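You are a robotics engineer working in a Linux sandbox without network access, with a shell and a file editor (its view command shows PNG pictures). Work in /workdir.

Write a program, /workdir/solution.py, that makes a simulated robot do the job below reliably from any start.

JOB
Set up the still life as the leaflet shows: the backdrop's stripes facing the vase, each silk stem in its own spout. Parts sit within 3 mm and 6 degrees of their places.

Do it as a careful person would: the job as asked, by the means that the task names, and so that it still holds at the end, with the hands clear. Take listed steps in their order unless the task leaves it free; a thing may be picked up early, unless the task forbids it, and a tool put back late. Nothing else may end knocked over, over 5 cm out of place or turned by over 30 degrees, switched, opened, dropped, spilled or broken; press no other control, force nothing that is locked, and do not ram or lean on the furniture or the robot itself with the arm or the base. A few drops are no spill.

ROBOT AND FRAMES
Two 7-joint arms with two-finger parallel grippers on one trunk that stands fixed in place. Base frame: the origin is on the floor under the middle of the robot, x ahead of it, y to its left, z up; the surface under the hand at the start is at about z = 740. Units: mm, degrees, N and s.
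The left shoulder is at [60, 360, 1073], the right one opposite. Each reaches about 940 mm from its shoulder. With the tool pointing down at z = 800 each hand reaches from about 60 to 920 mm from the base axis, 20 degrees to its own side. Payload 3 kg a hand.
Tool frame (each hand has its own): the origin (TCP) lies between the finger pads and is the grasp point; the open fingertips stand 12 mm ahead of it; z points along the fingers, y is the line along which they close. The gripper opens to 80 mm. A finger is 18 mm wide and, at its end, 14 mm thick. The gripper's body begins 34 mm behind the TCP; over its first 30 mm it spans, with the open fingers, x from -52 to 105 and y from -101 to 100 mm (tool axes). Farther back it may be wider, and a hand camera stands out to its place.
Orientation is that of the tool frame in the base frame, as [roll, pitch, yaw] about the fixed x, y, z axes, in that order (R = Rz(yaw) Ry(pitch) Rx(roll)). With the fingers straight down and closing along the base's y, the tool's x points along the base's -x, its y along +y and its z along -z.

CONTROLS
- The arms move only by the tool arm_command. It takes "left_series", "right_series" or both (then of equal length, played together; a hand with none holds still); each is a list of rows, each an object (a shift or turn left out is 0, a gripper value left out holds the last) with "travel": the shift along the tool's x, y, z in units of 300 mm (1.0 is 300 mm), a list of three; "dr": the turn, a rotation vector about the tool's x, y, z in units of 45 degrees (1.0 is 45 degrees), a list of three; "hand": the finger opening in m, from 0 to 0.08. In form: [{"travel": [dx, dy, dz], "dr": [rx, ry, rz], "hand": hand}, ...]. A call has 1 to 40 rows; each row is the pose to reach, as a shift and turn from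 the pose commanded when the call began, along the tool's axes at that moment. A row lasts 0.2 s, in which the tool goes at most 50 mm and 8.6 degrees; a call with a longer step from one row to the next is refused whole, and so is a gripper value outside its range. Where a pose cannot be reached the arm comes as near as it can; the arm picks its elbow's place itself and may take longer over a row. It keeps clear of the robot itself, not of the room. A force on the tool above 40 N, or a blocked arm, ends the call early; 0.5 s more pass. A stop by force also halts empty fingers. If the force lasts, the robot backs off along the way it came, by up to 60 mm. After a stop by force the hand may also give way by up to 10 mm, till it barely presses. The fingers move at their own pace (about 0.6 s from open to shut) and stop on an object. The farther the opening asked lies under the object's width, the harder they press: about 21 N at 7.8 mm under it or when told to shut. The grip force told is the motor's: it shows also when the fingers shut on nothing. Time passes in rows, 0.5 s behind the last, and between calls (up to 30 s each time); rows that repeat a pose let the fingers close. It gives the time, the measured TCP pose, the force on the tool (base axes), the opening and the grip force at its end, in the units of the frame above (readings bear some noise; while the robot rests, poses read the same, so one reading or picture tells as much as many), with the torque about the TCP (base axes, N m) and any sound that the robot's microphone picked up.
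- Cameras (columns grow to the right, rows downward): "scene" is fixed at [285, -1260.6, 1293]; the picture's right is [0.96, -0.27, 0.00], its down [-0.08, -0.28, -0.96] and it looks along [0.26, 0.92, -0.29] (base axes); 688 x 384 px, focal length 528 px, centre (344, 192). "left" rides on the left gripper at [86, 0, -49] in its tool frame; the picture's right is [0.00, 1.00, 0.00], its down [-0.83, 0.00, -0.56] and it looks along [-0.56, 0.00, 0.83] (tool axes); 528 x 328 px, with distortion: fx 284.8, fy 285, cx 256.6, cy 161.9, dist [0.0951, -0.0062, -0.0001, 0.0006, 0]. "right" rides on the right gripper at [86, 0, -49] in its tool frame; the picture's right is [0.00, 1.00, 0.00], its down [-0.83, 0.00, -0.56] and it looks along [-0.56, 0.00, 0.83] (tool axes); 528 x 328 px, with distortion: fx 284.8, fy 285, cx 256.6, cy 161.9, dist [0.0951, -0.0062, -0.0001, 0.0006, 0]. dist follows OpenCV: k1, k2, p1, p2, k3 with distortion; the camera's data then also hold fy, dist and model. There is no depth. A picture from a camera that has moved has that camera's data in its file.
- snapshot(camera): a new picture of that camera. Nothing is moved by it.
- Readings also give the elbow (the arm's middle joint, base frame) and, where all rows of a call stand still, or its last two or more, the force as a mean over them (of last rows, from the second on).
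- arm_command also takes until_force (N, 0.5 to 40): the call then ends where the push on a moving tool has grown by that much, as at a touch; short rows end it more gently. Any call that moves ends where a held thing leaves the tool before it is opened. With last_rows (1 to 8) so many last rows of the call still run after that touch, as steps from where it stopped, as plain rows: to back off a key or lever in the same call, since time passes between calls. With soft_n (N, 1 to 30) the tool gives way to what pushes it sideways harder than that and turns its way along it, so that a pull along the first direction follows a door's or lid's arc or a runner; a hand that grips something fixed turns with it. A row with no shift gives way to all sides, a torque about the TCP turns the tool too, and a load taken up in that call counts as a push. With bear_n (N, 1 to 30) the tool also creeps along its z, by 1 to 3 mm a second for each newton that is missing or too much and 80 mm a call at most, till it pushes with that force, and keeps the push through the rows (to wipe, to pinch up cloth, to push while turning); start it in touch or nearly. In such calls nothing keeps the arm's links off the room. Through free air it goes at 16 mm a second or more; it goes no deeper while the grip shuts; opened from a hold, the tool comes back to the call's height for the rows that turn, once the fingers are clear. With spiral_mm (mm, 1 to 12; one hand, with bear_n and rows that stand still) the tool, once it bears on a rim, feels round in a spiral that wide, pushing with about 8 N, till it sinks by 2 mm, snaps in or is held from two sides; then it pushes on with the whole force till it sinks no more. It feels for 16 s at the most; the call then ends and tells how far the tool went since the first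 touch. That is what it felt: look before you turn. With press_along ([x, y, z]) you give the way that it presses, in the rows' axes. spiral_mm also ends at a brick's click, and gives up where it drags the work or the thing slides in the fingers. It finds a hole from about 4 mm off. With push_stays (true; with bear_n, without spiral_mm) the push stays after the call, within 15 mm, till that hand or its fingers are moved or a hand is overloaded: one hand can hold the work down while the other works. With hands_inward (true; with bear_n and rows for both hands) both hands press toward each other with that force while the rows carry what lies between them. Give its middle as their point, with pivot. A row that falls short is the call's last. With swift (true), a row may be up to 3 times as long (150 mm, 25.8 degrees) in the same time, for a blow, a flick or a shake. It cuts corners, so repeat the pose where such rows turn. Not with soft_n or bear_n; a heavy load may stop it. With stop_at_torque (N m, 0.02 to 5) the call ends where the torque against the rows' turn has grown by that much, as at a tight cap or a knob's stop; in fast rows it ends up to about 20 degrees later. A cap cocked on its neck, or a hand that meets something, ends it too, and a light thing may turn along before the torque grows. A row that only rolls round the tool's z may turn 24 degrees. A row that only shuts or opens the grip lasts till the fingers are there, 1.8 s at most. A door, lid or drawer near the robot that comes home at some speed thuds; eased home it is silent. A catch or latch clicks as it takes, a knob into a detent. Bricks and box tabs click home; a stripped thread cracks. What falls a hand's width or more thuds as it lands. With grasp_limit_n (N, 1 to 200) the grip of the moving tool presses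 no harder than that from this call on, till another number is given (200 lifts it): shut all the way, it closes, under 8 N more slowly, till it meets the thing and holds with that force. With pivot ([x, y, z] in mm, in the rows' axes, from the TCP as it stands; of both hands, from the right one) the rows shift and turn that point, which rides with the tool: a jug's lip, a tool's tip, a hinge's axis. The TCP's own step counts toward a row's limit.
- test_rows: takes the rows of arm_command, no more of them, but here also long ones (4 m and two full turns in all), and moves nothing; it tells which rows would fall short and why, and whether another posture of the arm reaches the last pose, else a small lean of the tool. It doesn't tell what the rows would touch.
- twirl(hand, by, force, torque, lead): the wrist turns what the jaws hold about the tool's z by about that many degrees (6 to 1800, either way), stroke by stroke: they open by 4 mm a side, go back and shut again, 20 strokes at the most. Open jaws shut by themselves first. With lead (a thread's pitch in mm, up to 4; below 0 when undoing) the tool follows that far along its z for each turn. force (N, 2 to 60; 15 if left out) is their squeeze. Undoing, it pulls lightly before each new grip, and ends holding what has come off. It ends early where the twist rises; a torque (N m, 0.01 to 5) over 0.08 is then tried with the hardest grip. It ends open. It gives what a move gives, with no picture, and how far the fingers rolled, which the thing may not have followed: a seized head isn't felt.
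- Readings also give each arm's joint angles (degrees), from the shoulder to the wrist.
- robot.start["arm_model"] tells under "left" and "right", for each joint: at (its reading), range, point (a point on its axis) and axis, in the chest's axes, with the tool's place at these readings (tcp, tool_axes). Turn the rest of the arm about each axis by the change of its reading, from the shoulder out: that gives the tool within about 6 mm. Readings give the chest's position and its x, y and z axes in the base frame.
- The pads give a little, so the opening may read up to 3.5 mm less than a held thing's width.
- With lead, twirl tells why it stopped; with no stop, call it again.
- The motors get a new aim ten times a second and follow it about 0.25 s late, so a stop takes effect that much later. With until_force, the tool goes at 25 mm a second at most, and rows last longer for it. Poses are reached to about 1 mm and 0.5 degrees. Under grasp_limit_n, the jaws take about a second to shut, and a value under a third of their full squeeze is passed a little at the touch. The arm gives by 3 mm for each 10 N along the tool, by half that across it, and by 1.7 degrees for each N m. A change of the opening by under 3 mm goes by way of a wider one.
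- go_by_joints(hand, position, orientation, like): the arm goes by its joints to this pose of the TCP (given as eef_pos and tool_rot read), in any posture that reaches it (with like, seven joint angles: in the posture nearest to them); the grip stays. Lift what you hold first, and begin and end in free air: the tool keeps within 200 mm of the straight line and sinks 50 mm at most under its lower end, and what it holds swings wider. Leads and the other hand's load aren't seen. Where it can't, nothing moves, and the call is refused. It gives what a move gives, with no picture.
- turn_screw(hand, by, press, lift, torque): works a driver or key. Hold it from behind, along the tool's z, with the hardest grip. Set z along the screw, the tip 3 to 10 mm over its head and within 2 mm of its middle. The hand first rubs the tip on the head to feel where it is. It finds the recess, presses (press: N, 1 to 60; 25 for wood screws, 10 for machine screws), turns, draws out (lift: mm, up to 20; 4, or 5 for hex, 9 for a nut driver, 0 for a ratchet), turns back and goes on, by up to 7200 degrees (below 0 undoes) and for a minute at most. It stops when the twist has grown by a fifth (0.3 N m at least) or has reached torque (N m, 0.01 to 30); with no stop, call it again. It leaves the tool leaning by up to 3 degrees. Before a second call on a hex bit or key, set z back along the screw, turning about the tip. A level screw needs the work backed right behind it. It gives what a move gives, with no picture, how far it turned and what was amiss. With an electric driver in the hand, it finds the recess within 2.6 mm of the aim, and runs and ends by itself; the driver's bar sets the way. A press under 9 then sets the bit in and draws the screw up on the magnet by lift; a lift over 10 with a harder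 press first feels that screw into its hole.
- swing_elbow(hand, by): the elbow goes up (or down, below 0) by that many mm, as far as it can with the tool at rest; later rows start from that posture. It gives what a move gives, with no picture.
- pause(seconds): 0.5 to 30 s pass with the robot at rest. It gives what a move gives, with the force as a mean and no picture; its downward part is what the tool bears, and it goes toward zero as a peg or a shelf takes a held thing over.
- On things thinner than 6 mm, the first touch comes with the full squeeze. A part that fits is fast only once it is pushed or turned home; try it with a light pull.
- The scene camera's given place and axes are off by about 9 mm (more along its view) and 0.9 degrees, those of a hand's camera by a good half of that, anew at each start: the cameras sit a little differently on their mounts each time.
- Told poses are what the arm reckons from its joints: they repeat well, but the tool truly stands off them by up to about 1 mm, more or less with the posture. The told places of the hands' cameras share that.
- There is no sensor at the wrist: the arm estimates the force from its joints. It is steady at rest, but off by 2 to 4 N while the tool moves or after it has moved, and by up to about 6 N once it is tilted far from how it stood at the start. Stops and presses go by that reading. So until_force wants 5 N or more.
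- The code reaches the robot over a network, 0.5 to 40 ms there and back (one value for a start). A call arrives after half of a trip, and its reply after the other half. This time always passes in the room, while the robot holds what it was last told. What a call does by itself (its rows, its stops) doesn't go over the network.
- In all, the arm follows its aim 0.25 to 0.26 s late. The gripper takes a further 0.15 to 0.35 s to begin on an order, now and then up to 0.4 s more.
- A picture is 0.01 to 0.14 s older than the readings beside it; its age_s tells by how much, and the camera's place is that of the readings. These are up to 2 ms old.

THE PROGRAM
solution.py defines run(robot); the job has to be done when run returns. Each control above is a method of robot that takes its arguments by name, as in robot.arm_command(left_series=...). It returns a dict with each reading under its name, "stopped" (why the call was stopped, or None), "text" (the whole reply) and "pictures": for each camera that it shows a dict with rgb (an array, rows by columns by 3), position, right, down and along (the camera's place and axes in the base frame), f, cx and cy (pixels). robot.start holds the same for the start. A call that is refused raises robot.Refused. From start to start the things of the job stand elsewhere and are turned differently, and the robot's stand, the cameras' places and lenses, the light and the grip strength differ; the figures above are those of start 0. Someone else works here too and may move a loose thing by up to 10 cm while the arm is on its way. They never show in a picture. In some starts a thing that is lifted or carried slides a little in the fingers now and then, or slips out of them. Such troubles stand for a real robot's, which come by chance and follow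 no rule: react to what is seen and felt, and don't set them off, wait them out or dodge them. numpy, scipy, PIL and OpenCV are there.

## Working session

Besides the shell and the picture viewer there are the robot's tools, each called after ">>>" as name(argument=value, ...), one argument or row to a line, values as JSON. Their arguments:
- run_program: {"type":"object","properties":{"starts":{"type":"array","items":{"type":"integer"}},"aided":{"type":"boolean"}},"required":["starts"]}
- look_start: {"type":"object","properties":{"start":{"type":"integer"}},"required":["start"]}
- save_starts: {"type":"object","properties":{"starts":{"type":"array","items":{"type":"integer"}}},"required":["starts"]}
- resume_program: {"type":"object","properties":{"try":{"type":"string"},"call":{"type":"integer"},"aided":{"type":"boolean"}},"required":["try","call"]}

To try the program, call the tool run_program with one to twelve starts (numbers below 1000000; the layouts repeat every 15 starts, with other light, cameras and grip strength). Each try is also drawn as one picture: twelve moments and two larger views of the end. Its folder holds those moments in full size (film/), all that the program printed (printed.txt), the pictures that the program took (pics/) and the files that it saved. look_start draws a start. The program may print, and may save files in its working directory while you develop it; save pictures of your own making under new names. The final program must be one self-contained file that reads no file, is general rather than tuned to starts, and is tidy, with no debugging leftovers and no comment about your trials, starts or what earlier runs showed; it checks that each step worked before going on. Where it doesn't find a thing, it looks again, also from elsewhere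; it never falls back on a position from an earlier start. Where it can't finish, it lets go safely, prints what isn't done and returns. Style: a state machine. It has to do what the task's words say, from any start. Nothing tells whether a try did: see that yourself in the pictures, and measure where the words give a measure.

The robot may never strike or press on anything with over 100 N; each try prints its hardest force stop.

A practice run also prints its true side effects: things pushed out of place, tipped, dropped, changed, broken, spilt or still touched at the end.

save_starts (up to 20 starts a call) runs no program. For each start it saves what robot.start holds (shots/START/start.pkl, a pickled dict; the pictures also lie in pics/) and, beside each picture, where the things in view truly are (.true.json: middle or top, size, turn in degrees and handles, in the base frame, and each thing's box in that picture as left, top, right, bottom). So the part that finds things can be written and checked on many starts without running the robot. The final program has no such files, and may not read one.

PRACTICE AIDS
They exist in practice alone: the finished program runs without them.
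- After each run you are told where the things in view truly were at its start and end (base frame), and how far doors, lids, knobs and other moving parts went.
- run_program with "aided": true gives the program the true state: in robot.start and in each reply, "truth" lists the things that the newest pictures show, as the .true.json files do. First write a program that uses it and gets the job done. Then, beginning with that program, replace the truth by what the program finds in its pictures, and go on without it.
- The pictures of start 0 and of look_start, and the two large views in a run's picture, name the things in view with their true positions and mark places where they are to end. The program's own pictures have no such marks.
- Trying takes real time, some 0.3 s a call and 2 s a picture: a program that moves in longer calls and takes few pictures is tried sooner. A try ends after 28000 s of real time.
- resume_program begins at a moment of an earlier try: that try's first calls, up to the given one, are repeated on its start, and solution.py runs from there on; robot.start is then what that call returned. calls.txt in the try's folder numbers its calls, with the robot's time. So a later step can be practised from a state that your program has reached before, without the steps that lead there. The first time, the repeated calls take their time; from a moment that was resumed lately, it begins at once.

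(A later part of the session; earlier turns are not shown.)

```bash
cd /workdir/dev; cat src/d_*.py
```

```text
# ---------------------------------------------------------------- the parts

# The stage's frame: the middle of its top, x toward the slot, y to the left, z up.
STAGE_HEIGHT = 768.0
BOARD_LEVEL, TABLE_LEVEL, RAIL_TOP = -16.0, -28.0, 22.0
STEM_RADIUS, SPOUT_DEPTH = 2.2, 29.0
RING = pose((-22, 0, 0))
SLOT = pose((58, 0, 0))
HOLDER = pose((-50, 335.5, BOARD_LEVEL), turn(Z, 90) @ turn(Y, 2))
RACK_HOLES = np.array([(x, 225, -12) for x in (70, 10, -50, -110, -170)], float)
BOARD = ((-220, -380, -30), (120, 380, BOARD_LEVEL))
PLINTH = ((-75, -140, -20), (75, 140, 0))
ON_TABLE = [BOARD, PLINTH, ((50, -136, 0), (67, 136, RAIL_TOP)), ((-46, -40, 0), (2, 40, 5)),
            ((-200, 200, -20), (100, 250, 24)), ((-188, 326, -20), (88, 346, 8))]
ROOM = [((-262, -502, -100), (450, 1600, TABLE_LEVEL)), ((-390, 503, -100), (450, 1600, TABLE_LEVEL)),
        ((-120, 700, -30), (450, 1600, 70)), ((200, 750, -30), (450, 1600, 260)), ((445, -2000, -800), (900, 2000, 1500))]
LEAFLET_LEAN = pose(R=turn(Y, 36))
ROBOT_BASE = block(np.eye(4), (-400, -560, 0), (240, 560, 745))
HALF_TURN = pose(R=turn(Z, 180))

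# The lid's frame: the middle of its plug's underside, y along the row. A spout's: its mouth, z outward.
SPOUTS = {name: pose((0, side * y, z), turn(X, -side * lean)) for name, side, y, z, lean in (
    ("rose", 1, 0, 46.1, 0), ("daisy", 1, 23.5, 44.8, 18), ("poppy", -1, 23.5, 44.8, 18),
    ("sprig", -1, 44.2, 40.8, 36), ("fern", 1, 44.2, 40.8, 36))}


def stage_shape():
    lines = []
    for side, k in itertools.product((1, -1), range(-5, 6)):
        t = np.arange(-20, 20) * 0.17 + 0.08
        p = np.c_[45.8 + 45.5 * t, 9.9 + 44.95 * (k + side * t), 0 * t]
        plain = (abs(p[:, 0] + 14) < 56) & (abs(p[:, 1]) < 135) & (norm((p - RING[:3, 3]) / [36, 54, 1]) > 1)
        lines += [p[i:i + 2] for i in np.nonzero(plain[1:] & plain[:-1])[0]]
    return Shape([corners((-75, -140, BOARD_LEVEL), (75, 140, 0)), corners((50, -135.5, 0), (66.3, 135.5, RAIL_TOP))],
                 "white", [(curve(*lines), "dark", 1, Z),
                           (curve(line((58, -125, 21), (58, 125, 21), 6)), "dark", 4, Z),
                           (curve(loop(apply(RING, oval(24.5, 40.6, 2.6, 48)))), "dark", 6, Z)], step=6)


STAGE = stage_shape()
LEAFLET = Shape([apply(LEAFLET_LEAN, corners((0, -210, 0), (0.5, 210, 328)))], "white", step=8)


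class Grip:
    """A family of holds, each a tool pose in a part's frame with a cost, less those that come too near some blocks.

    The fingers come and go at opening; they are told squeeze, and then have to read within width.
    """

    def __init__(self, holds, opening, width, squeeze=0, blocks=None, hand=None):
        self.opening, self.width, self.squeeze = opening, width, squeeze
        self.holds, self.costs = (np.array(x, float) for x in zip(*holds))
        if blocks:
            room = Space(blocks).hand_room(self.holds, hand_balls(opening) if hand is None else hand)
            self.holds, self.costs = self.holds[room > 1.5], (self.costs + 2 * np.maximum(0, 6 - room))[room > 1.5]


class Part:
    """A loose part, all in its own frame.

    shape, probes: its looks. boxes: its bulk, as (low, high, rounding). twins: turns that leave it alike.
    grips: the first takes it to its seat; the others serve only to put it aside.
    base, seat: what it belongs on, and where. entry: the poses that lead into the seat, with at most push newtons;
    it counts as entered within slack of the last. nudges: the shifts to try where it catches on the way.
    easing: the steps by which the fingers let go. tolerance: the distance and angle within which it is left in its seat.
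    foot: the points to be watched meanwhile, best from this distance and elevation. rest: how it is laid down.
    has_play: it can be set straight in its seat. sunk_shape: its looks with the lower end in a hole, if they differ.
    """

    twins, rest, peek, push, slack = [np.eye(4), HALF_TURN], pose(1.5 * Z), np.zeros(3), 7, 2.5
    sunk_shape, ends, hover, tolerance, easing, has_play, is_leaf = None, None, 25, (2.5, 3.5), (3.2,), False, False
    nudges = [0.9 * way for way in (X, -X, Y, -Y)]

    def __init__(self, height):
        self.middle = height / 2 * Z
        self.balls = np.concatenate([balls(lattice(low, high, max(1.2 * r, 4 if low[:2] == high[:2] else 18)), r)
                                     for low, high, r in self.boxes])

    def blocks(self, T=np.eye(4)):
        return [block(T, *box) for box in self.boxes]

    def balls_at(self, T):
        return np.c_[apply(T, self.balls[:, :3]), self.balls[:, 3]]

    def sharpened(self, T, views, loose):
        """A pose that fits the whole shape, made more exact by the clearest edges."""
        return T

    def believed(self, seen, reckoned):
        """Where it is in the hand, from what the pictures show and what the hold lets one expect."""
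        return seen

    def resting(self, T):
        """The pose in which to let go of it, once it is pushed home at T."""
        return T

    def misfit(self, T, seat):
        """How far and by how many degrees it is off a seat."""
        return min((gap(T @ twin, seat) for twin in self.twins), key=lambda off: off[1])


class Backdrop(Part):
    """Its frame: the middle of its lower edge, with the stripes facing -x.

    It enters the slot corner first. The slot has play, so it has to be left balanced on its edge.
    """

    base, seat, twins, rest, peek = "stage", SLOT, [np.eye(4)], None, -45 * X
    boxes, hover, easing, has_play = [((0, -128, 2), (0, 128, 248), 2)], 40, (3.2, 6.5), True
    foot, watching, tolerance = lattice((-4, -125, 30), (-4, 125, 130), 125), (300, 25, 60), (1.8, 2.0)
    nudges = [by * X for by in (-0.8, 0.8, -1.6, 1.6)] + [1.5 * Y, -1.5 * Y]
    entry = [pose((back, 130 - inward, height), turn(X, -tilt)) @ pose(-130 * Y) for back, inward, height, tilt in (
        (0, 3, 29, 2), (0, 3, 15, 2), (0, -0.7, 15, 2), (0, -0.7, 14, 0), (0, 0, 8, 0), (0, 0, -1.5, 0))]

    def __init__(self):
        self.shape, self.sunk_shape = self.face(0), self.face(RAIL_TOP + 2)
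        self.ends = [(lattice((-2, -124, low), (-2, 124, low + 2), 62), "daisy", weight)
                     for low, weight in ((1, 1), (-3, -1), (247, 1), (251, -1))]
        self.probes = [(lattice((-2, -124, 50), (-2, 124, 236), 62), "daisy", 1.6),
                       (lattice((-2, -93, 50), (-2, 93, 236), 62), "daisy", -1)]
        super().__init__(250)
        holds = [(pose((0, y, z), turn(X, -lean) @ axes(-Z, side * Y)), 0.4 * y + 1.5 * (z - 228) + 0.3 * lean)
                 for y, z, lean, side in itertools.product((0, 30, 60, 90), (228, 234), (0, 15, 25, 35), (1, -1))]
        self.grips = [Grip(holds, 22, (1.2, 4.5), blocks=self.blocks(pose(2 * Z)), hand=PALM)]

    @staticmethod
    def face(low):
        """The edges of the card and of its stripes, from this height on."""
        rim = [(-1.5, -130, low), (-1.5, -130, 250), (-1.5, 130, 250), (-1.5, 130, low)] + [(-1.5, -130, 0)] * (low == 0)
        edges = [line(a, b, 8) for a, b in zip(rim, rim[1:])]
        for y, side in itertools.product((-92.7, -30.9, 30.9, 92.7), (1, -1)):
            edges.append(line((-1.5, y + 10.7 * side, low + 4), (-1.5, y + 10.7 * side, 246), 12)[::side])
        return Shape([], "", [(curve(*edges), "yellow", 0, -X)])

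    def believed(self, seen, reckoned):
        """Across the card, the fingers tell as much as the pictures."""
        return seen @ pose(0.6 * apply(inv(seen) @ reckoned, 228 * Z) * X)

    def misfit(self, T, seat):
        """The slot holds its foot, so its lean tells best how far its middle is off."""
        off = inv(seat) @ T
        return max(norm(off[:3, 3] * [0.4, 0.5, 1]), abs(off[0, :3] @ self.middle)), gap(T, seat)[1]


class Vase(Part):
    """Its frame: the middle of its foot, y along its length. The fingers hold it from inside."""

    base, seat, entry, push = "stage", RING, [pose(11 * Z), pose(1.2 * Z)], 6
    nudges = [1.6 * way for way in (Y, -Y, X, -X)]
    grips = [Grip([(pose(84 * Z, TOOL_DOWN), 0)], 12, (36, 44.2), squeeze=45)]
    foot, watching = lattice((-15, -35, 15), (-15, 35, 70), 35), (260, 25, 80)
    boxes = [((0, -18, 18), (0, 18, 24), 18), ((0, -28, 40), (0, 28, 60), 27.5), ((-12, -35, 78), (12, 35, 78), 10)]

    def __init__(self):
        rings = [oval(b, a, z) for z, a, b in ((0, 36, 18.5), (4, 36, 18.5), (10, 40.2, 20.2), (20, 47.2, 23.5),
                                               (30, 52.5, 26), (42, 55, 27.5), (55, 53.8, 26.8), (68, 50.6, 25),
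                                               (78, 45.3, 22.2), (88, 45.1, 22))]
        self.mouth = Shape([], "", [(curve(loop(oval(17.9, 41.1, 88, 96))), "dark", 0, Z)])
        self.shape = Shape([np.r_[a, b] for a, b in zip(rings, rings[1:])], "blue", self.mouth.marks, step=3)
        self.probes = [(np.r_[oval(18, 44, 40, 10), oval(14, 36, 78, 8)], "glaze", 2), (oval(42, 70, 45, 16), "glaze", -1)]
        super().__init__(88)

    def sharpened(self, T, views, loose):
        if angle(T[:3, 2], Z) > 5:
            return T
        upright = pose(apply(T, 88 * Z) - 88 * Z, axes(Z, T[:3, 0]))
        return fit(self.mouth, upright, views, (loose, loose, loose / 3, 0, 0, loose), (4, 3, 2, 2))[0]

    def believed(self, seen, reckoned):
        """The fingers centre it more exactly than its glossy outline shows."""
        off = seen[:3, 3] - reckoned[:3, 3]
        return seen if norm(off[:2]) > 4 or angle(seen[:3, 2], reckoned[:3, 2]) > 4 else shifted(reckoned, off[2] * Z)


class Lid(Part):
    """It is held by an outer spout, with the hand's body turned away from the backdrop."""

    base, seat, entry, push = "vase", pose(80.5 * Z), [pose(13 * Z), pose(0.7 * Z)], 6
    foot, watching = lattice((-18, -35, -5), (-18, 35, 35), 35), (220, 15, 80)
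    boxes = [((-14, -37, 7), (14, 37, 7), 7), ((0, -26, 20), (0, 26, 30), 6.5), ((0, -42, 36), (0, 42, 39), 7)]

    def __init__(self):
        tubes = [apply(S, np.r_[oval(6.6, 6.6, 0, 16), oval(6.6, 6.6, -35, 16)]) for S in SPOUTS.values()]
        bores = [(curve(loop(apply(S, oval(3, 3, -1.6, 10)))), "dark", 0, S[:3, 2]) for S in SPOUTS.values()]
        self.shape = Shape([np.r_[oval(23.4, 46.5, 7.3), oval(23.4, 46.5, 13.4)]] + tubes, "white", bores, step=2.5)
        inside, outside = np.r_[oval(15, 36, 13, 10), [apply(S, -8 * Z) for S in SPOUTS.values()]], oval(42, 66, 8, 16)
        self.probes = [(inside, "china", 1.6), (outside, "china", -1), (inside, "white", 2), (outside, "white", -2)]
        super().__init__(46)
        others = [block(S, -30 * Z, -6.5 * Z, 6.5) for name, S in SPOUTS.items() if name != "fern"] + self.blocks()[:1]
        spare = [(SPOUTS["fern"] @ self.spout_hold(roll, lean), 15 + 0.2 * abs(lean))
                 for roll in range(-60, 61, 15) for lean in range(-80, 81, 20)]
        spare = Grip(spare, 20, (9, 17), blocks=others)
        middle = [(SPOUTS["rose"] @ self.spout_hold(0, lean), 10 + 0.3 * abs(lean)) for lean in range(-40, 41, 20)]
        self.grips = [Grip(self.both_ways([(SPOUTS["fern"] @ self.spout_hold(-45, 30), 0)]), 21, (9, 17)),
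                      Grip(self.both_ways([*zip(spare.holds, spare.costs), *middle]), 20, (9, 17))]

    @staticmethod
    def spout_hold(roll, lean):
        R = turn(Z, roll) @ axes(-Z, Y) @ turn(Y, lean)
        return pose(-R @ (-1.5, 0, 1), R)

    @staticmethod
    def both_ways(holds):
        mirror = np.diag([1.0, -1, 1, 1])
        return [(g @ half, cost) for hold, cost in holds for g in (hold, mirror @ hold @ mirror) for half in Part.twins]


class Stem(Part):
    """A silk stem. Its frame: its tip, z toward its head."""

    base, entry, rest = "lid", [pose((SPOUT_DEPTH + 5) * Z), pose(0.5 * Z)], pose(4 * Z, turn(Y, 81))
    easing, has_play, slack = (), True, 5
    foot, watching, tolerance = line((SPOUT_DEPTH - 6) * Z, (SPOUT_DEPTH + 40) * Z, 10), (200, 10, 80), (3.5, 5.5)

    def __init__(self, name, bare, length, head, probes, blades=()):
        self.bare, self.length, self.is_leaf = bare, length, bool(blades)
        self.seat = SPOUTS[name] @ pose(-SPOUT_DEPTH * Z)
        self.shape = Rod(0, bare, True, not blades, blades)
        self.boxes = [((0, 0, 2), (0, 0, bare), STEM_RADIUS), *head]
        self.probes = [(line(4 * Z, (bare - 4) * Z, 5), "stalk", 1), (line(-6 * Z, -14 * Z, 4), "stalk", -0.3), *probes]
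        self.ends = [(line(Z, 5 * Z, 1), "stalk", 1), (line(-Z, -5 * Z, 1), "stalk", -1)]
        if not blades:
            self.ends += [(bare * Z - 1.2 * points, colour, weight) for points, colour, weight in self.ends]
        super().__init__(length)
        self.sunk_shape = Rod(SPOUT_DEPTH + 2, bare, False, not blades, blades)

    @staticmethod
    def holds(heights, rolls, leans, depths, turns=(0,)):
        """Holds from the side, with the stem so deep between the fingertips. Unturned, the camera is toward its tip."""
        for height, roll, lean, depth, turned in itertools.product(heights, rolls, leans, depths, turns):
            R = turn(Z, roll) @ axes(X, -Z) @ turn(Y, lean) @ turn(Z, turned)
            yield pose(height * Z - (12 - depth) * R[:, 2], R), 0.35 * (11 - depth) ** 2

    def stalk_grip(self, holds):
        return Grip(holds, 11, (1.8, 6.5), blocks=self.blocks()[1:])


class Flower(Stem):
    twins = [pose(R=turn(Z, roll)) for roll in range(0, 360, 6)]

    def __init__(self, name, bare, length, head, probes):
        super().__init__(name, bare, length, [((0, 0, bare + 4), (0, 0, bare + 8), 4.5), head], probes)
        low = self.holds((51, 58, 65, 72), (0,), (0, 10, 20), (3, 4.5, 7, 10))
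        anywhere = self.holds(range(bare - 5, 12, -6), (0,), range(-36, 37, 12), (3, 5, 9), (0, 180))
        across_head = self.holds([head[0][2]], (0,), range(-36, 37, 12), (7,), range(0, 360, 20))
        self.grips = [
            self.stalk_grip([(g, cost + 0.3 * (g[2, 3] - 50) + 25 * abs(g[2, 2] + 0.2)) for g, cost in low]),
            self.stalk_grip([(g, cost + 0.1 * abs(g[2, 3] - 0.6 * bare) + 15 * abs(g[2, 2])) for g, cost in anywhere]),
            Grip([(g, 50 + 40 * abs(g[2, 1])) for g, _ in across_head], 60, (20, 54), blocks=self.blocks()[:2])]

    def misfit(self, T, seat):
        return norm(T[:3, 3] - seat[:3, 3]), angle(T[:3, 2], seat[:3, 2])


def leaflet(foot, across, tip, width):
    """A lens from a height on the stem to a point beside it."""
    foot, tip = foot * Z, across * Y + tip * Z
    side = unit(np.cross(X, tip - foot))
    profile = ((0, 0), (0.12, 0.3), (0.3, 0.8), (0.5, 1), (0.75, 0.72), (1, 0))
    return np.array([foot + t * (tip - foot) + w * width * way for t, w in profile for way in (side, -side, 0.22 * X, -0.22 * X)])


class Leaf(Stem):
    """Its leaflets spread along y, in pairs and with one at the top."""

    def __init__(self, name, bare, pairs, top, boxes, inside):
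        blades = [leaflet(foot, side * across, tip, width) for foot, across, tip, width in pairs for side in (1, -1)]
        blades += [leaflet(*top), np.r_[oval(STEM_RADIUS, STEM_RADIUS, bare - 1, 8), oval(STEM_RADIUS, STEM_RADIUS, top[0], 8)]]
        length = top[2]
        outside = [(13, bare - 20), (13, bare - 10), (12, length + 6), (30, bare + 30)]
        inside, outside = (np.array([(0, side * y, z) for y, z in points for side in (1, -1)]) for points in (inside, outside))
        super().__init__(name, bare, length, [((0, -y, low), (0, y, high), 2.5) for y, low, high in boxes],
                         [(inside, name, 1), (outside, name, -0.7)], blades)
        self.rest = pose(4 * Z, turn(Y, 90))
        rolls = [side * roll for side in (1, -1) for roll in range(35, 71, 5)]
        standing = self.holds((55, 60, 64), rolls, (10, 17, 24), (9,), (180,))
        lying = self.holds((54, 60, 66), range(-30, 31, 15), (0, 12, 24), (3, 5, 9))
        self.grips = [self.stalk_grip([*standing, *lying]),
                      self.stalk_grip(self.holds(range(20, 70, 12), range(-75, 90, 15), (-24, 0, 24), (3, 9), (0, 180)))]

    def sharpened(self, T, views, loose):
        return fit(Rod(0, self.bare, tip=True), T, views, (1, 1, 1.5, 1, 1, 0), (3, 2, 2))[0]

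    def believed(self, seen, reckoned):
        """The fingers keep its roll better than the pictures show it."""
        return pose(seen[:3, 3], axes(seen[:3, 2], reckoned[:3, 0]))

    def resting(self, T):
        """Sagging as far as the spout lets it, so that it does not roll along a finger."""
        pivot = apply(T, SPOUT_DEPTH / 2 * Z)
        return pose(pivot, turn(unit(np.cross(Z, T[:3, 2])), 3)) @ pose(-pivot) @ T


def bloom(name, bare):
    points = np.r_[line((bare + 12) * Z, (bare + 30) * Z, 5), oval(11, 11, bare + 24, 6)]
    return Flower(name, bare, bare + 35, ((-5.5, -5.5, bare + 22), (5.5, 5.5, bare + 22), 14), [(points, name, 1)])


# In the leaflet's order.
PARTS = {
    "backdrop": Backdrop(),
    "vase": Vase(),
    "lid": Lid(),
    "rose": bloom("rose", 100),
    "daisy": Flower("daisy", 130, 148, ((-14, -14, 143), (14, 14, 143), 6.5),
                    [(line(133 * Z, 141 * Z, 2), "daisy", 1), (line(136 * Z, 150 * Z, 4), "stalk", -0.3)]),
    "poppy": bloom("poppy", 120),
    "sprig": Leaf("sprig", 80, [(foot, 21.5, foot + 24.4, 8.3) for foot in (79.5, 102.2, 124.9)], (123.6, 0, 155.2, 8),
                  [(21, 83, 152)], [(12, 92), (12, 115), (12, 138), (3, 145)]),
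    "fern": Leaf("fern", 82, [(81.6 + 58.8 * t, 24.7 - 25.3 * t + 7.7 * t * t, 94.5 + 55 * t, 3.3) for t in np.linspace(0, 1, 9)],
                 (140.8, 0, 158, 3.1), [(20, 86, 108), (12, 108, 132), (5, 132, 155)],
                 [(7, 87), (13, 90), (9, 102), (7, 118), (3, 138)]),
}
STEMS = list(SPOUTS)
```

```bash
cd /workdir/dev; cat src/e_*.py src/f_*.py
```

```text
# ---------------------------------------------------------------- finding things in pictures

def rim(low, high, step):
    """Points round a level rectangle."""
    points = lattice(low, high, step)
    return points[np.isclose(points[:, :2], low[:2]).any(1) | np.isclose(points[:, :2], high[:2]).any(1)]


def find_stage(view):
    probes = [(rim((-66, -130, 0), (40, 130, 0), 35), "white", 1),
              (rim((-100, -165, BOARD_LEVEL), (108, 165, BOARD_LEVEL), 40), "white", -0.7),
              (apply(RING, oval(24.5, 40.6, 2.6, 16)), "white", -0.3)]
    poses = spread_out(pose((0, 0, STAGE_HEIGHT)), (480, -300, 0), (900, 300, 0), 8, (-10, 0, 10))
    for guess in peaks(poses, evidence([view], poses, probes), 4, 30):
        T, share = fit(STAGE, guess, [view], (15, 15, 6, 0.5, 0.5, 6), (12, 8, 5, 3, 2, 2))
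        if share > 0.45:
            return pose((*T[:2, 3], STAGE_HEIGHT), axes(Z, T[:3, 0]))
    return None


def find_leaflet(views, stage):
    inside = np.r_[line((0, -200, 5), (0, 200, 5), 25), line((0, 204, 5), (0, 204, 120), 25)]
    probes = [(apply(LEAFLET_LEAN, inside), "white", 1),
              (np.r_[line((-9, -200, 0), (-9, 200, 0), 25), line((-4, 222, 0), (40, 222, 0), 9)], "white", -1)]
    poses = spread_out(stage, (130, -310, TABLE_LEVEL), (260, -200, TABLE_LEVEL), 5, range(-10, 11, 2))
    guess = poses[np.argmax(evidence(views, poses, probes))]
    T, share = fit(LEAFLET, guess, views, (6, 10, 0, 0, 0, 2), (6, 4, 3, 2))
    return T if share > 0.2 else None


def views_of(views, T, part, count=5):
    """The nearest few views that show a part."""
    points = apply(T, part.balls[:, :3])
    shown = [(view.shows(view.project(points), view.depth(points)).mean(), view) for view in views]
    shown = [(norm(view.eye - points.mean(0)) / share, k, view) for k, (share, view) in enumerate(shown) if share > 0.3]
    return [view for *_, view in sorted(shown)[:count]]


def refit(part, T, views, loose=3.0, shape=None, wobble=0.7):
    """A part's pose as the views show it, if it is about at T; else None."""
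    spread = [loose] * 5 + [0 if isinstance(part, Flower) else 2 * loose]
    wobble *= len(views) > 1
    T, share = fit(shape or part.shape, T, views, spread, (12, 8, 5, 3, 2, 2), wobble)
    if part.ends and shape is None:
        shifts = np.arange(-1.0, 1.01, 1 / 32) * part.middle[2] / 3
        shift = shifts[np.argmax(evidence(views, [T @ pose(s * Z) for s in shifts], part.ends) - 0.12 * abs(shifts / shifts[0]))]
        other = fit(part.shape, T @ pose(shift * Z), views, spread, (5, 3, 2, 2), wobble)
        T, share = other if abs(shift) < 4 or other[1] > share - 0.08 else (T, share)
    if share < 0.35:
        return None
    return T if shape else part.sharpened(T, views, loose)


def find_backdrop(views, stage):
    """In the holder or the slot, either way round."""
    part = PARTS["backdrop"]
    poses = np.array([stage @ place @ pose(y * Y) @ half for place in (HOLDER, SLOT)
                      for y in range(-100, 101, 4) for half in Part.twins])
    facing = [[view for view in views if unit(view.eye - apply(T, part.middle)) @ T[:3, 0] < -0.25] for T in poses]
    scores = [evidence(near, [T], part.probes)[0] for T, near in zip(poses, facing)]
    best = np.argmax(scores)
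    near = views_of(facing[best], poses[best], part)
    return refit(part, poses[best], near, 4, part.sunk_shape) if scores[best] > 0.5 and near else None


def standing(stage, low, high, step, yaws):
    """Upright poses all over a rectangle, each on the table, the board or the stage."""
    poses = spread_out(np.eye(4), (*low, TABLE_LEVEL), (*high, TABLE_LEVEL), step, yaws)
    for low, high in (BOARD, PLINTH):
        poses[((poses[:, :2, 3] > low[:2]) & (poses[:, :2, 3] < high[:2])).all(1), 2, 3] = high[2]
    return stage @ poses


def find_solid(name, views, stage, room, seat):
    """The vase or the lid: first the likely places, then the best fit among its turns at each."""
    part, best = PARTS[name], (0.42, None)
    poses = standing(stage, (-270, -480), (340, 480), 12, (0, 60, 120))
    poses = np.array([*poses[room.distance(poses[:, :3, 3] + 30 * Z) > 15], *([] if seat is None else [seat])])
    tilts = [(0, 0, 0)] + [(0, 28, 0), (0, -28, 0), (16, 0, 0), (-16, 0, 0)] * (name == "lid")
    turns = [turn(Z, yaw) @ from_rotvec(tilt) for yaw in range(0, 180, 15) for tilt in tilts]
    for place in peaks(poses, evidence(views, poses, part.probes), 5, 60):
        near = views_of(views, place, part)
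        poses = np.array([pose(place[:3, 3] + part.middle + by - R @ part.middle, R)
                          for R in turns for by in lattice((-10, -10, -6), (10, 10, 6), 7)])
        scores = evidence(near, poses, part.probes).reshape(len(turns), -1)
        for k in np.argsort(-scores.max(1))[:4] if len(near) > 1 and best[0] < 0.6 else ():
            guess = poses[k * scores.shape[1] + np.argmax(scores[k])]
            T, share = fit(part.shape, guess, [copy.copy(view) for view in near], (10, 10, 10, 12, 12, 12),
                           (10, 8, 6, 4, 3, 2, 2), wobble=0.7)
            if share > best[0] and evidence(near, [T], part.probes)[0] > 0.6:
                best = share, T
    return best[1]


def strokes(view, known):
    """Straight green strokes that no known stem explains, each as the normal of its plane of sight and its end rays."""
    mask = (view.channel("green") > 0.018) & (view.open_to > 30)
    for name in set(known) & set(STEMS):
        for low, high, rounding in PARTS[name].boxes:
            mask &= ~view.hull(apply(known[name], corners(np.subtract(low, rounding), np.add(high, rounding))), 3)
    count, labels = cv2.connectedComponents(cv2.dilate(mask.astype(np.uint8), None, iterations=2))
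    pixels, labels, found = np.argwhere(mask)[:, ::-1], labels[mask], []
    random = np.random.default_rng(0)
    for label in np.nonzero(np.bincount(labels, minlength=count) > 20)[0]:
        rays = view.rays(pixels[labels == label])
        for _ in range(3):
            if len(rays) < 20:
                break
            normals = unit(np.cross(*rays[random.integers(len(rays), size=(2, 60))]))
            off = abs(rays @ normals.T) * view.f[0]
            near = off[:, np.argmax((off < 2).sum(0) * (norm(normals) > 0.5))] < 5
            for _ in range(2):
                normal, way, _ = np.linalg.eigh(rays[near].T @ rays[near])[1].T
                near = abs(rays @ normal) * view.f[0] < 4
            run = rays[near] @ way
            if len(run) > 12 and np.ptp(run) * view.f[0] > 14:
                found.append((view, normal, rays[near][[np.argmin(run), np.argmax(run)]]))
            rays = rays[abs(rays @ normal) * view.f[0] > 6]
    return found


def over_table(stage, point):
    x, y, z = apply(inv(stage), point)
    return -300 < x < 420 and -520 < y < 620 and -40 < z < 280


def green_lines(views, stage, known):
    """Lines in space along which the views agree on green: poses at their middles, z along them."""
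    poses = []
    for (one, n1, rays1), (two, n2, rays2) in itertools.combinations([s for v in views for s in strokes(v, known)], 2):
        if one is two or norm(np.cross(n1, n2)) < 0.12:
            continue
        way = unit(np.cross(n1, n2))
        ends = np.array([a.eye + rays * ((b.eye - a.eye) @ n / (rays @ n + 1e-9))[:, None]
                         for a, rays, b, n in ((one, rays1, two, n2), (two, rays2, one, n1))])
        run = np.sort(ends @ way, axis=1)
        low, high = run[:, 0].max(), run[:, 1].min()
        middle = ends[0, 0] + way * ((low + high) / 2 - ends[0, 0] @ way)
        if high - low > 20 and np.ptp(run) < 200 and over_table(stage, middle):
            poses.append(pose(middle, axes(way, -Z if abs(way[2]) < 0.95 else X)))
    if not poses:
        return []
    scores = evidence(views, poses, [(line(-25 * Z, 25 * Z, 5), "stalk", 1)])
    lines = []
    for k in np.argsort(-scores)[:200]:
        ends = apply(poses[k], [-20 * Z, 20 * Z])
        if scores[k] > 0.4 and all(norm(apply(inv(T), ends)[:, :2]).max() > 5 for T in lines):
            lines.append(poses[k])
    return lines[:24]


def find_stems(names, views, stage, known, seats):
    """Tries each stem in the rack's holes, in its seat and along the green lines, to see where it fits best."""
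    lines, offers, found = green_lines(views, stage, known), [], {}
    for name in names:
        part = PARTS[name]
        rolls = range(0, 180, 30) if part.is_leaf else (0,)
        holes = [stage @ pose(hole) for hole in RACK_HOLES] + [seats[name]] * (seats[name] is not None)
        groups = [(0.3, [T @ pose(R=from_rotvec(tilt) @ turn(Z, roll)) for roll in rolls
                         for tilt in lattice((-2.5, -2.5, 0), (2.5, 2.5, 0), 2.5)]) for T in holes]
        groups += [(0, [T @ pose(R=turn(X, flip) @ turn(Z, roll)) @ pose(-s * Z) for flip in (0, 180) for roll in rolls
                        for s in np.arange(8, part.length if part.is_leaf else part.bare, 3)]) for T in lines]
        for bonus, poses in groups:
            scores = evidence(views_of(views, poses[len(poses) // 4], part, 8), poses, part.probes)
            offers.append((scores.max() + bonus, name, poses[np.argmax(scores)], part.sunk_shape if bonus else None))
    for score, name, T, shape in sorted(offers, key=lambda offer: -offer[0]):
        middle = apply(T, PARTS[name].bare / 2 * Z)
        taken = any(norm(apply(inv(K), middle) * [1, 1, 0]) < 3 and norm(apply(K, 70 * Z) - middle) < 80
                    for other, K in {**known, **found}.items() if other in STEMS)
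        near = [copy.copy(view) for view in views_of(views, T, PARTS[name])]
        if score > 1.1 and name not in found and not taken and len(near) > 1:
            T = refit(PARTS[name], T, near, 3, shape)
            if T is not None:
                found[name] = T
    return found


def green_spots(views, stage, known):
    """Places at which some picture shows a stroke that is still unexplained, the longest first."""
    spots = []
    for view, _, rays in sorted((s for v in views for s in strokes(v, known)), key=lambda s: s[2][0] @ s[2][1]):
        ray = rays.mean(0)
        spot = view.eye + ray * (STAGE_HEIGHT - view.eye[2]) / min(ray[2], -1e-3)
        if over_table(stage, spot) and all(norm(spot - other) > 90 for other in spots):
            spots.append(spot)
    return spots[:3]


# ---------------------------------------------------------------- the bench and the ways of looking at it

def sight_line(azimuth, elevation):
    return turn(Z, azimuth) @ turn(Y, elevation) @ X


def eye_pose(target, distance, azimuth, elevation, roll=0):
    """The tool pose from which the hand's camera looks at a point."""
    sight = sight_line(azimuth, elevation)
    return pose(target - distance * sight, axes(sight, turn(Z, azimuth) @ Y) @ turn(Z, roll)) @ inv(CAMERA)


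class Bench:
    """What is known of the table and the things on it."""

    # Where to look from for an overall view: hand, point in the stage's frame, azimuth, elevation.
    ROUND = [("left", (70, 340, 0), -30, 85), ("left", (-60, 400, 0), -60, 68), ("left", (-70, 290, 0), 10, 55),
             ("left", (-160, 130, 0), -15, 66), ("left", (140, 170, 0), -15, 75), ("right", (150, 20, 0), 25, 72),
             ("right", (60, -260, 0), 30, 70), ("right", (-120, -280, 0), 10, 62), ("right", (-130, -20, 0), 0, 62)]

    def __init__(self, robot):
        self.readings = {k: v for k, v in robot.start.items() if k != "pictures"}
        self.arms = {name: Arm(robot, name, self.readings) for name in HANDS}
        self.stage = self.leaflet = None
        self.places = {}
        self.leeway = dict.fromkeys(PARTS, 1.0)
        self.searching = True
        self.random = np.random.default_rng(1)

    def other(self, arm):
        return self.arms[HANDS[1 - HANDS.index(arm.name)]]

    def nearest_arm(self, point):
        return self.arms["left" if point[1] > 0 else "right"]

    def base_of(self, name):
        """The pose of what a part belongs on: level, at its due height and turned the way of the stage."""
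        base = PARTS[name].base
        if base == "stage":
            return self.stage
        T, seat = self.places[base], self.seat_of(base)
        return pose((*T[:2, 3], seat[2, 3]), axes(Z, T[:3, 0] * np.sign(T[:3, 0] @ seat[:3, 0])))

    def seat_of(self, name):
        """Where a part belongs, or None while what is to bear it is not in place."""
        if PARTS[name].base == "stage" or self.is_seated(PARTS[name].base):
            return self.base_of(name) @ PARTS[name].seat
        return None

    def is_seated(self, name):
        return (self.misfit(name) < self.leeway[name] * np.array(PARTS[name].tolerance)).all()

    def misfit(self, name):
        seat = self.seat_of(name)
        return np.full(2, np.inf) if seat is None or name not in self.places else PARTS[name].misfit(self.places[name], seat)

    def is_sunk(self, name):
        """Whether its lower end sticks in a hole or a slot."""
        T = self.places[name]
        return T[2, 2] > 0.6 and self.space(without=name).distance(apply(T, line(2 * Z, 26 * Z, 4))).min() < -1.5

    def shape_of(self, name):
        """The looks of a part with its lower end hidden, if it is."""
        return PARTS[name].sunk_shape if self.is_sunk(name) else None

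    def furniture(self):
        if self.stage is None:
            return [ROBOT_BASE, block(np.eye(4), (300, -2000, 0), (2000, 2000, 1015)),
                    block(np.eye(4), (1000, -2000, 0), (2000, 2000, 2500))]
        leaflet = self.stage @ pose((135, -255, TABLE_LEVEL)) if self.leaflet is None else self.leaflet
        half = 260 if self.leaflet is None else 214
        return [ROBOT_BASE, block(leaflet @ LEAFLET_LEAN, (-3, -half, 0), (200, half, 332)),
                *(block(self.stage, *box) for box in ROOM + ON_TABLE)]

    def space(self, arm=None, without=None):
        """The room, the parts at their places and, for one arm, the other arm."""
        blocks = self.furniture()
        if self.stage is not None and self.searching:
            blocks.append(block(self.stage, (-300, -500, 0), (400, 500, 145)))
            if "backdrop" not in self.places:
                blocks.append(block(self.stage @ HOLDER, (-15, -230, 0), (15, 230, 252)))
        for name, T in self.places.items():
            if name != without:
                blocks += PARTS[name].blocks(T)
        return Space(blocks, NOTHING if arm is None else self.other(arm).body())

    def look(self, arm):
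        blocks = []
        if self.stage is not None:
            blocks = [block(self.stage, *box) for box in ON_TABLE]
            if "backdrop" in self.places:
                blocks.append(block(self.places["backdrop"], (-1.5, -130, 0), (1.5, 130, 250)))
        other = self.other(arm)
        return arm.look(blocks, other.body(hand=hand_balls(other.opening)))

    def clear_of_stems(self, views, name):
        """The views without what the stems cover, but for this one."""
        spheres = [PARTS[other].balls_at(T) for other, T in self.places.items() if other in STEMS and other != name]
        return [view.behind(np.concatenate([NOTHING, *spheres])) for view in views]

    def go(self, arm, poses, costs, space=None):
        """Goes to the handiest of some tool poses, if there is one that it can get to."""
        space = self.space(arm) if space is None else space
        poses = np.array(poses)
        room = space.hand_room(poses, arm.hand)
        costs = np.array(costs, float) + 0.5 * np.maximum(0, 50 - room)
        guess = costs + [0.02 * d + 0.15 * a for d, a in (gap(arm.T, T) for T in poses)]
        found = []
        for k in np.argsort(guess):
            if not np.isfinite(costs[k]) or len(found) >= 6 and guess[k] > min(found)[0] - 15 or len(found) >= 14:
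                break
            way = arm.posture([poses[k]], space, margin=20) if room[k] > 25 else None
            if way:
                found.append((way[1] + costs[k], k, way[0][0]))
        for _, k, q in sorted(found)[:5]:
            route = arm.route(q, space)
            if route:
                with contextlib.suppress(Barred):
                    arm.travel(route, poses[k])
                    return True
        return False

    def park(self, arm):
        side = 1 if arm.name == "left" else -1
        rest = [pose((x, side * y, z), TOOL_DOWN) for x, y, z in ((340, 560, 1170), (380, 620, 1220), (300, 500, 1250))]
        if min(gap(arm.T, T)[0] for T in rest) > 20 and not self.go(arm, rest, (0, 20, 20)):
            raise Trouble(f"the {arm.name} arm cannot get out of the way")

    def glance(self, arm, target, distance, azimuth, elevation):
        """A picture from about this direction, in a list that is empty if there is no way to take it."""
        self.park(self.other(arm))
        changes = list(itertools.product((0, 60), (0, -20, 20), (0, 10, -15), (0, -35, 35)))
        poses = [eye_pose(target, distance + d, azimuth + a, elevation + e, r) for d, a, e, r in changes]
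        return [self.look(arm)] if self.go(arm, poses, np.abs(changes) @ [0.3, 1, 1.5, 0.5]) else []

    def pictures(self, arm, targets, ways, costs, count, along=None, space=None):
        """Pictures of some points from the best of some ways of looking, from directions that differ well.

        along: the direction of a stem, round which the directions are to differ.
        """
        target, other, views = np.mean(targets, axis=0), self.other(arm), []
        poses = np.array([eye_pose(target, *way) for way in ways])
        eyes, sights = (poses @ CAMERA)[:, :3, 3], (poses @ CAMERA)[:, :3, 2]
        hidden = Space(self.space().blocks, other.body(hand=hand_balls(other.opening))).hidden(eyes, targets)
        costs = np.where(hidden < 0.6, costs + 150 * hidden, np.inf)
        if along is not None:
            costs += 120 * (sights @ along) ** 2
        while len(views) < count and self.go(arm, poses, costs, space):
            views.append(self.look(arm))
            last = views[-1].T[:3, 2]
            apart = angle(sights, last) if along is None else angle(np.cross(sights, along), np.cross(last, along))
            apart = np.minimum(apart, 180 - apart)
            costs = np.where(apart > 15, costs + 4 * np.maximum(0, 45 - apart), np.inf)
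        return views

    def look_round(self, arm, targets, distance, count=2, along=None, facing=None):
        """Pictures from above and from the sides, with the other arm out of the way. facing: the side to be seen."""
        self.park(self.other(arm))
        ways = np.array(list(itertools.product((0, 70, 140), range(-125, 126, 25), (20, 40, 60, 75, 88), (0, -50, 50))))
        costs = abs(ways - [0, 0, 50, 0]) @ [0.3, 0, 0.4, 0.1]
        if facing is not None:
            costs += 300 * np.maximum(0, 0.6 + np.array([sight_line(a, e) for _, a, e, _ in ways]) @ facing)
        return self.pictures(arm, targets, ways + [distance, 0, 0, 0], costs, count, along)

    def watch(self, arm, targets, distance, elevation, widest, along=None, space=None):
        """Pictures of the stage from the front and from this arm's side."""
        side = 1 if arm.name == "right" else -1
        ways = np.array(list(itertools.product((0, 45, 100), range(-20, widest + 1, 10), (0, 12, 28), range(-135, 181, 45))))
        costs = abs(ways - [0, 45, 0, 0]) @ [0.35, 0.15, 0.7, 0]
        return self.pictures(arm, targets, (ways + [distance, 0, elevation, 0]) * [1, side, 1, 1], costs, 2, along, space)

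    def watch_seat(self, arm, name, seat, space=None):
        part = PARTS[name]
        return self.watch(arm, apply(seat, part.foot), *part.watching, seat[:3, 2] if name in STEMS else None, space)

    def inspect(self, name, arm):
        """Measures a part anew from close by; returns the views, or none if it was not there."""
        part, T = PARTS[name], self.places[name]
        if name in STEMS:
            targets = apply(T, line(6 * Z, part.bare * Z, 12))
            targets = targets[Space(self.space(without=name).blocks).distance(targets) > 0.5]
            views = self.look_round(arm, targets, 190, along=T[:3, 2])
        elif name == "backdrop":
            views = self.look_round(arm, apply(T, lattice((-4, -90, 130), (-4, 90, 240), 90)), 280, facing=-T[:3, 0])
        else:
            views = self.look_round(arm, apply(T, oval(20, 42, 1.9 * part.middle[2], 6)), 190)
        views = self.clear_of_stems(views, name)
        T = refit(part, T, views, 3, self.shape_of(name)) if len(views) > 1 else None
        if T is None:
            return []
        self.places[name] = T
        return views

    def find_stage(self):
        for name, y, azimuth in (("right", -50, 15), ("left", 50, -15), ("right", -200, 0), ("left", 250, 0)):
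            for view in self.glance(self.arms[name], np.array([680, y, STAGE_HEIGHT]), 480, azimuth, 62):
                self.stage = find_stage(view)
            if self.stage is not None:
                return
        raise Trouble("the stage is not to be seen")

    def calibrate(self, arm):
        """Finds how the camera sits on this hand, and the stage's place, from views all round the stage."""
        side, views = 1 if arm.name == "right" else -1, []
        for azimuth, elevation in ((0, 56), (65, 48), (90, 86), (-45, 52), (-80, 88)):
            views += self.glance(arm, self.stage[:3, 3], 310, side * azimuth, elevation)
        top = apply(self.stage, lattice((-65, -125, 0), (40, 125, 0), 12))
        white = np.concatenate([colours[seen] for colours, seen in (view.sample(view.raw, top) for view in views)])
        white = np.median(white / white.mean(1, keepdims=True).clip(1), axis=0)
        for view in views:
            view.white, view.channels = white.astype(np.float32), {}
        self.stage, share, mount = fit(STAGE, self.stage, views, (10, 10, 3, 0.02, 0.02, 2), (12, 8, 5, 3, 2, 2, 2),
                                       wobble=0.25, mount=(5, 5, 5, 0.6, 0.6, 0.6))
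        if share < 0.45 or len(views) < 3:
            raise Trouble(f"the {arm.name} camera does not make out the stage")
        arm.mount, arm.white = arm.mount @ mount, white
        return views

    def overview(self, scatter):
        """Pictures of the whole table, from places that are scattered by so much."""
        views = []
        for name, point, azimuth, elevation in self.ROUND:
            x, y, a, e = self.random.uniform(-scatter, scatter, 4)
            target = apply(self.stage, np.add(point, (2 * x, 2 * y, 0)))
            views += self.glance(self.arms[name], target, 400, azimuth + a, min(elevation + e / 2, 88))
        return views

    def identify(self, names, views):
        """Enters the places of those of these parts that the views show."""
        if self.leaflet is None:
            self.leaflet = find_leaflet(views, self.stage)
        for name in names:
            if name == "backdrop":
                T = find_backdrop(views, self.stage)
                for view in views * (T is not None):
                    view.cover([block(T, (-1.5, -130, 0), (1.5, 130, 250))])
            elif name not in STEMS:
                T = find_solid(name, views, self.stage, Space(self.furniture()), self.seat_of(name))
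            if name not in STEMS and T is not None:
                self.places[name] = T
        for _ in range(2):
            stems = [name for name in names if name in STEMS and name not in self.places]
            if stems:
                seats = {name: self.seat_of(name) for name in stems}
                self.places.update(find_stems(stems, views, self.stage, self.places, seats))
```

```bash
cd /workdir/dev; cat src/g_*.py
```

```text
# ---------------------------------------------------------------- planning a part's way

class Move:
    """A part's way in one hand: the hold, the part's poses at either end and the arm's posture to begin with."""

    def __init__(self, name, arm, grip, hold, lift, to_seat):
        self.name, self.part, self.arm, self.grip, self.hold = name, PARTS[name], arm, grip, hold
        self.lift, self.to_seat = lift, to_seat
        self.start = self.goal = self.posture = self.cost = None
        self.taken_at = self.reckoned = self.lifted_posture = None

    def pick_path(self, start):
        """The tool's poses: looking, ready, at the part, lifted."""
        at = start @ self.hold
        ready = at @ pose(-50 * Z)
        return [shifted(ready, start[:3, :3] @ self.part.peek), ready, at, shifted(at, self.lift)]

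    def place_path(self, goal):
        """The tool's poses: arrival, over the place, at the place, drawn back."""
        at = goal @ self.hold
        if self.to_seat:
            over = goal @ self.part.entry[0] @ self.hold
            return [shifted(over, self.part.hover * goal[:3, 2]), over, at, at @ pose(-50 * Z)]
        return [shifted(at, self.lift), shifted(at, self.lift / 4), at, at @ pose(-50 * Z)]

    @property
    def held(self):
        """Where the part is while it is in the hand."""
        return self.arm.T @ inv(self.hold)


def crowding(space, poses, grip):
    """A cost for each tool pose: how close the hand comes to things there and on its way in; infinite if it hits."""
    space, cost = space.around(poses[:, :3, 3], 260), np.zeros(len(poses))
    checks = [(0, PALM[::9], 4, 0, 0), (0, finger_balls(np.mean(grip.width)), -0.7, 0, 7)]
    for back in (0, 20, 45):
        checks += [(back, finger_balls(grip.opening), -0.7, 4, 7), (back, PALM, 4, 22, 1.5)]
    for back, hand, least, plenty, weight in checks:
        free = np.isfinite(cost)
        room = space.hand_room(poses[free] @ pose(-back * Z), hand)
        cost[free] += np.where(room < least, np.inf, weight * (np.maximum(0, plenty - room) + 4 * np.maximum(0, 1 - room))
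                               / (1 + back / 10))
    return cost


class Planner(Bench):
    """Chooses what to move next, with which hand and which hold."""

    def __init__(self, robot):
        super().__init__(robot)
        self.tried = {name: [] for name in PARTS}
        self.failures = {(name, hand): 0 for name in PARTS for hand in HANDS}

    def lift_of(self, name):
        """Out of a hole or slot along the part, else straight up."""
        return 55 * (self.places[name][:3, 2] if self.is_sunk(name) else Z)

    def goals(self, name, to_seat):
        """The poses that a part may be brought to, and their costs."""
        spots = [(T, 0) for T in [self.seat_of(name)] if T is not None] if to_seat else self.free_spots(name)
        twins = np.array(PARTS[name].twins)
        return np.reshape([T @ twins for T, _ in spots], (-1, 4, 4)), np.repeat([cost for _, cost in spots], len(twins))

    def free_spots(self, name):
        """Poses in which a part can lie on the board with room round it, each with a cost."""
        part = PARTS[name]
        if part.rest is None:
            return []
        centre = apply(part.rest, part.middle) * [1, 1, 0]
        poses = spread_out(self.stage, (-170, -330, BOARD_LEVEL), (60, 330, BOARD_LEVEL), 25, range(0, 360, 45))
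        poses = poses @ shifted(part.rest, -centre)
        points = part.balls[::3, :3] @ poses[:, :3, :3].transpose(0, 2, 1) + poses[:, None, :3, 3]
        on_board = apply(inv(self.stage), points)[..., :2]
        edge = np.minimum(on_board - BOARD[0][:2], BOARD[1][:2] - on_board).min((1, 2))
        things = [block(self.stage, *box) for box in ON_TABLE[1:]] + [block(self.stage, (30, -170, 0), (200, 170, 250))]
        things += [b for other, T in self.places.items() if other != name for b in PARTS[other].blocks(T)]
        room = Space(things).hand_room(poses, part.balls[::3])
        costs = np.maximum(0, 45 - room) + np.maximum(0, 50 - edge)
        scores = np.where((room > 12) & (edge > 20), 200 - costs + self.random.uniform(0, 3, len(costs)), 0)
        return [(T, costs[np.argmin(abs(poses - T).sum((1, 2)))]) for T in peaks(poses, scores, 12, 40)]

    @staticmethod
    def reach(arm, paths, costs, space, near, tries=2):
        """The best of some paths that the arm can follow, as (cost, index, first posture)."""
        found = []
        for k in np.argsort(costs)[:3 * tries]:
            if np.isfinite(costs[k]) and len(found) < tries:
                way = arm.posture(paths(k), space, near, key=2)
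                if way:
                    found.append((costs[k] + way[1], k, way[0][0]))
        return min(found, default=None)

    @staticmethod
    def tool_costs(poses, grip, arm, space):
        """For tool poses: near the end of the reach, pointing upward, or among things."""
        wrists, spare = arm.chain.wrists(poses)
        possible = (poses[:, 2, 2] < 0.4) & (spare > 4)
        costs = np.where(possible, 2 * np.maximum(0, 20 - spare) + 60 * np.maximum(0, poses[:, 2, 2] + 0.2), np.inf)
        if possible.any():
            costs[possible] += crowding(space, poses[possible], grip)
            costs[possible] += 3 * np.maximum(0, 72 - space.distance(wrists[possible]))
        return costs

    def placing_costs(self, move, goals, space):
        poses = goals[0] @ move.hold
        return self.tool_costs(poses, move.grip, move.arm, space) + 25 * abs(poses[:, 1, 2]) + goals[1]

    @staticmethod
    def crossing(arm, poses):
        """The cost of coming to a seat from the other arm's side, where that one has to watch."""
        inward = poses[:, 1, 2] * (1 if arm.name == "left" else -1)
        return np.where(inward > 0.5, np.inf, 250 * np.maximum(0, inward - 0.15))

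    def moves_with(self, arm, grip, name, to_seat, goals, space):
        """A few good ways to take a part to one of the goals with this arm and grip."""
        starts, lift = self.places[name] @ np.array(PARTS[name].twins), self.lift_of(name)
        poses = (starts[None] @ grip.holds[:, None]).reshape(-1, 4, 4)
        costs = np.repeat(grip.costs, len(starts)) + self.tool_costs(poses, grip, arm, space)
        costs += 25 * (poses[:, 2, 2] + 1) * (len(starts) > 2)
        for tool in self.tried[name]:
            costs += 40 * (norm(poses[:, :3, 3] - tool[:3, 3]) < 6) * (norm(poses[:, :3, 2] - tool[:3, 2]) < 0.2)
        costs, options, moves = costs.reshape(len(grip.holds), -1), [], []
        for k in np.argsort(costs.min(1)):
            if not np.isfinite(costs[k].min()) or len(options) >= 50:
                break
            move = Move(name, arm, grip, grip.holds[k], lift, to_seat)
            ends = self.placing_costs(move, goals, space)
            if to_seat:
                ends += self.crossing(arm, goals[0] @ move.hold) + 60 * self.failures[name, arm.name]
            if np.isfinite(ends.min()):
                options.append((costs[k].min() + ends.min(), k, move, ends))
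        for _, k, move, ends in sorted(options):
            pick = self.reach(arm, lambda j: move.pick_path(starts[j]), costs[k], space, arm.home)
            place = pick and self.reach(arm, lambda j: move.place_path(goals[0][j]), ends, space, pick[2])
            if place:
                move.start, move.posture, move.goal = starts[pick[1]], pick[2], goals[0][place[1]]
                move.cost = pick[0] + place[0]
                moves.append(move)
            if len(moves) >= 5:
                break
        return moves

    def plan(self, name, to_seat, arms=None):
        """The best way to take a part to its seat or to a free spot, or None."""
        goals, space, moves = self.goals(name, to_seat), self.space(without=name), []
        for grip in PARTS[name].grips[:1 if to_seat else None]:
            if len(goals[0]) and not any(move.cost < 130 for move in moves):
                for arm in arms or self.arms.values():
                    moves += self.moves_with(arm, grip, name, to_seat, goals, space)
        return min(moves, key=lambda move: move.cost, default=None)

    def aim_at_goal(self, move):
        """Chooses the goal for a part that is in the hand, and the posture there; tells whether there is one."""
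        goals, space = self.goals(move.name, move.to_seat), self.space()
        if not len(goals[0]):
            return False
        costs = self.placing_costs(move, goals, space)
        if move.to_seat:
            costs += np.minimum(self.crossing(move.arm, goals[0] @ move.hold), 200)
        place = self.reach(move.arm, lambda j: move.place_path(goals[0][j]), costs, space, move.arm.q, 6)
        if place:
            move.goal, move.posture = goals[0][place[1]], place[2]
        return bool(place)

    def in_the_way(self, name):
        """The loose parts that have to be put aside before this one is moved."""
        part, T, seat = PARTS[name], self.places[name], self.seat_of(name)
        rise = unit(self.lift_of(name))
        swept = Space([b for by in range(9, 70, 3) for b in part.blocks(shifted(T, by * rise))])
        landing = Space([b for by in range(0, 70, 10) for b in part.blocks(seat @ pose(by * Z))])
        for other in PARTS:
            if other == name or other not in self.places or self.is_seated(other):
                continue
            spheres = PARTS[other].balls_at(self.places[other])
            near = [(space.distance(spheres[:, :3]) - spheres[:, 3]).min() for space in (swept, landing)]
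            x, y, _ = apply(inv(self.stage), spheres[:, :3]).T
            if near[0] < (8 if name == "backdrop" else -0.5) or near[1] < 12:
                yield other
            elif name == "backdrop" and near[1] < 200 and x.max() > 40:
                if x.mean() > 58 and abs(y.mean()) < 190 or self.effort(other, seat) > self.effort(other, T) + 60:
                    yield other

    def effort(self, name, backdrop):
        """How hard it would be to put a part aside with the backdrop at this pose."""
        kept, self.places["backdrop"] = self.places["backdrop"], backdrop
        move, self.places["backdrop"] = self.plan(name, False), kept
        return move.cost if move else np.inf

    def next_move(self, name):
        """First what lies in the way; then the part itself, by way of a free spot if no hold suits both ends."""
        for other in self.in_the_way(name):
            move = self.plan(other, False)
            if move:
                return move
        move = self.plan(name, True) or self.plan(name, False)
        middles = {other: apply(T, PARTS[other].middle) for other, T in self.places.items()}
        for other in sorted(middles, key=lambda other: norm(middles[other] - middles[name]))[1:]:
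            if not move and not self.is_seated(other) and norm(middles[other] - middles[name]) < 200:
                move = self.plan(other, False)
        if not move:
            raise Trouble(f"there is no way to take the {name}")
        return move
```

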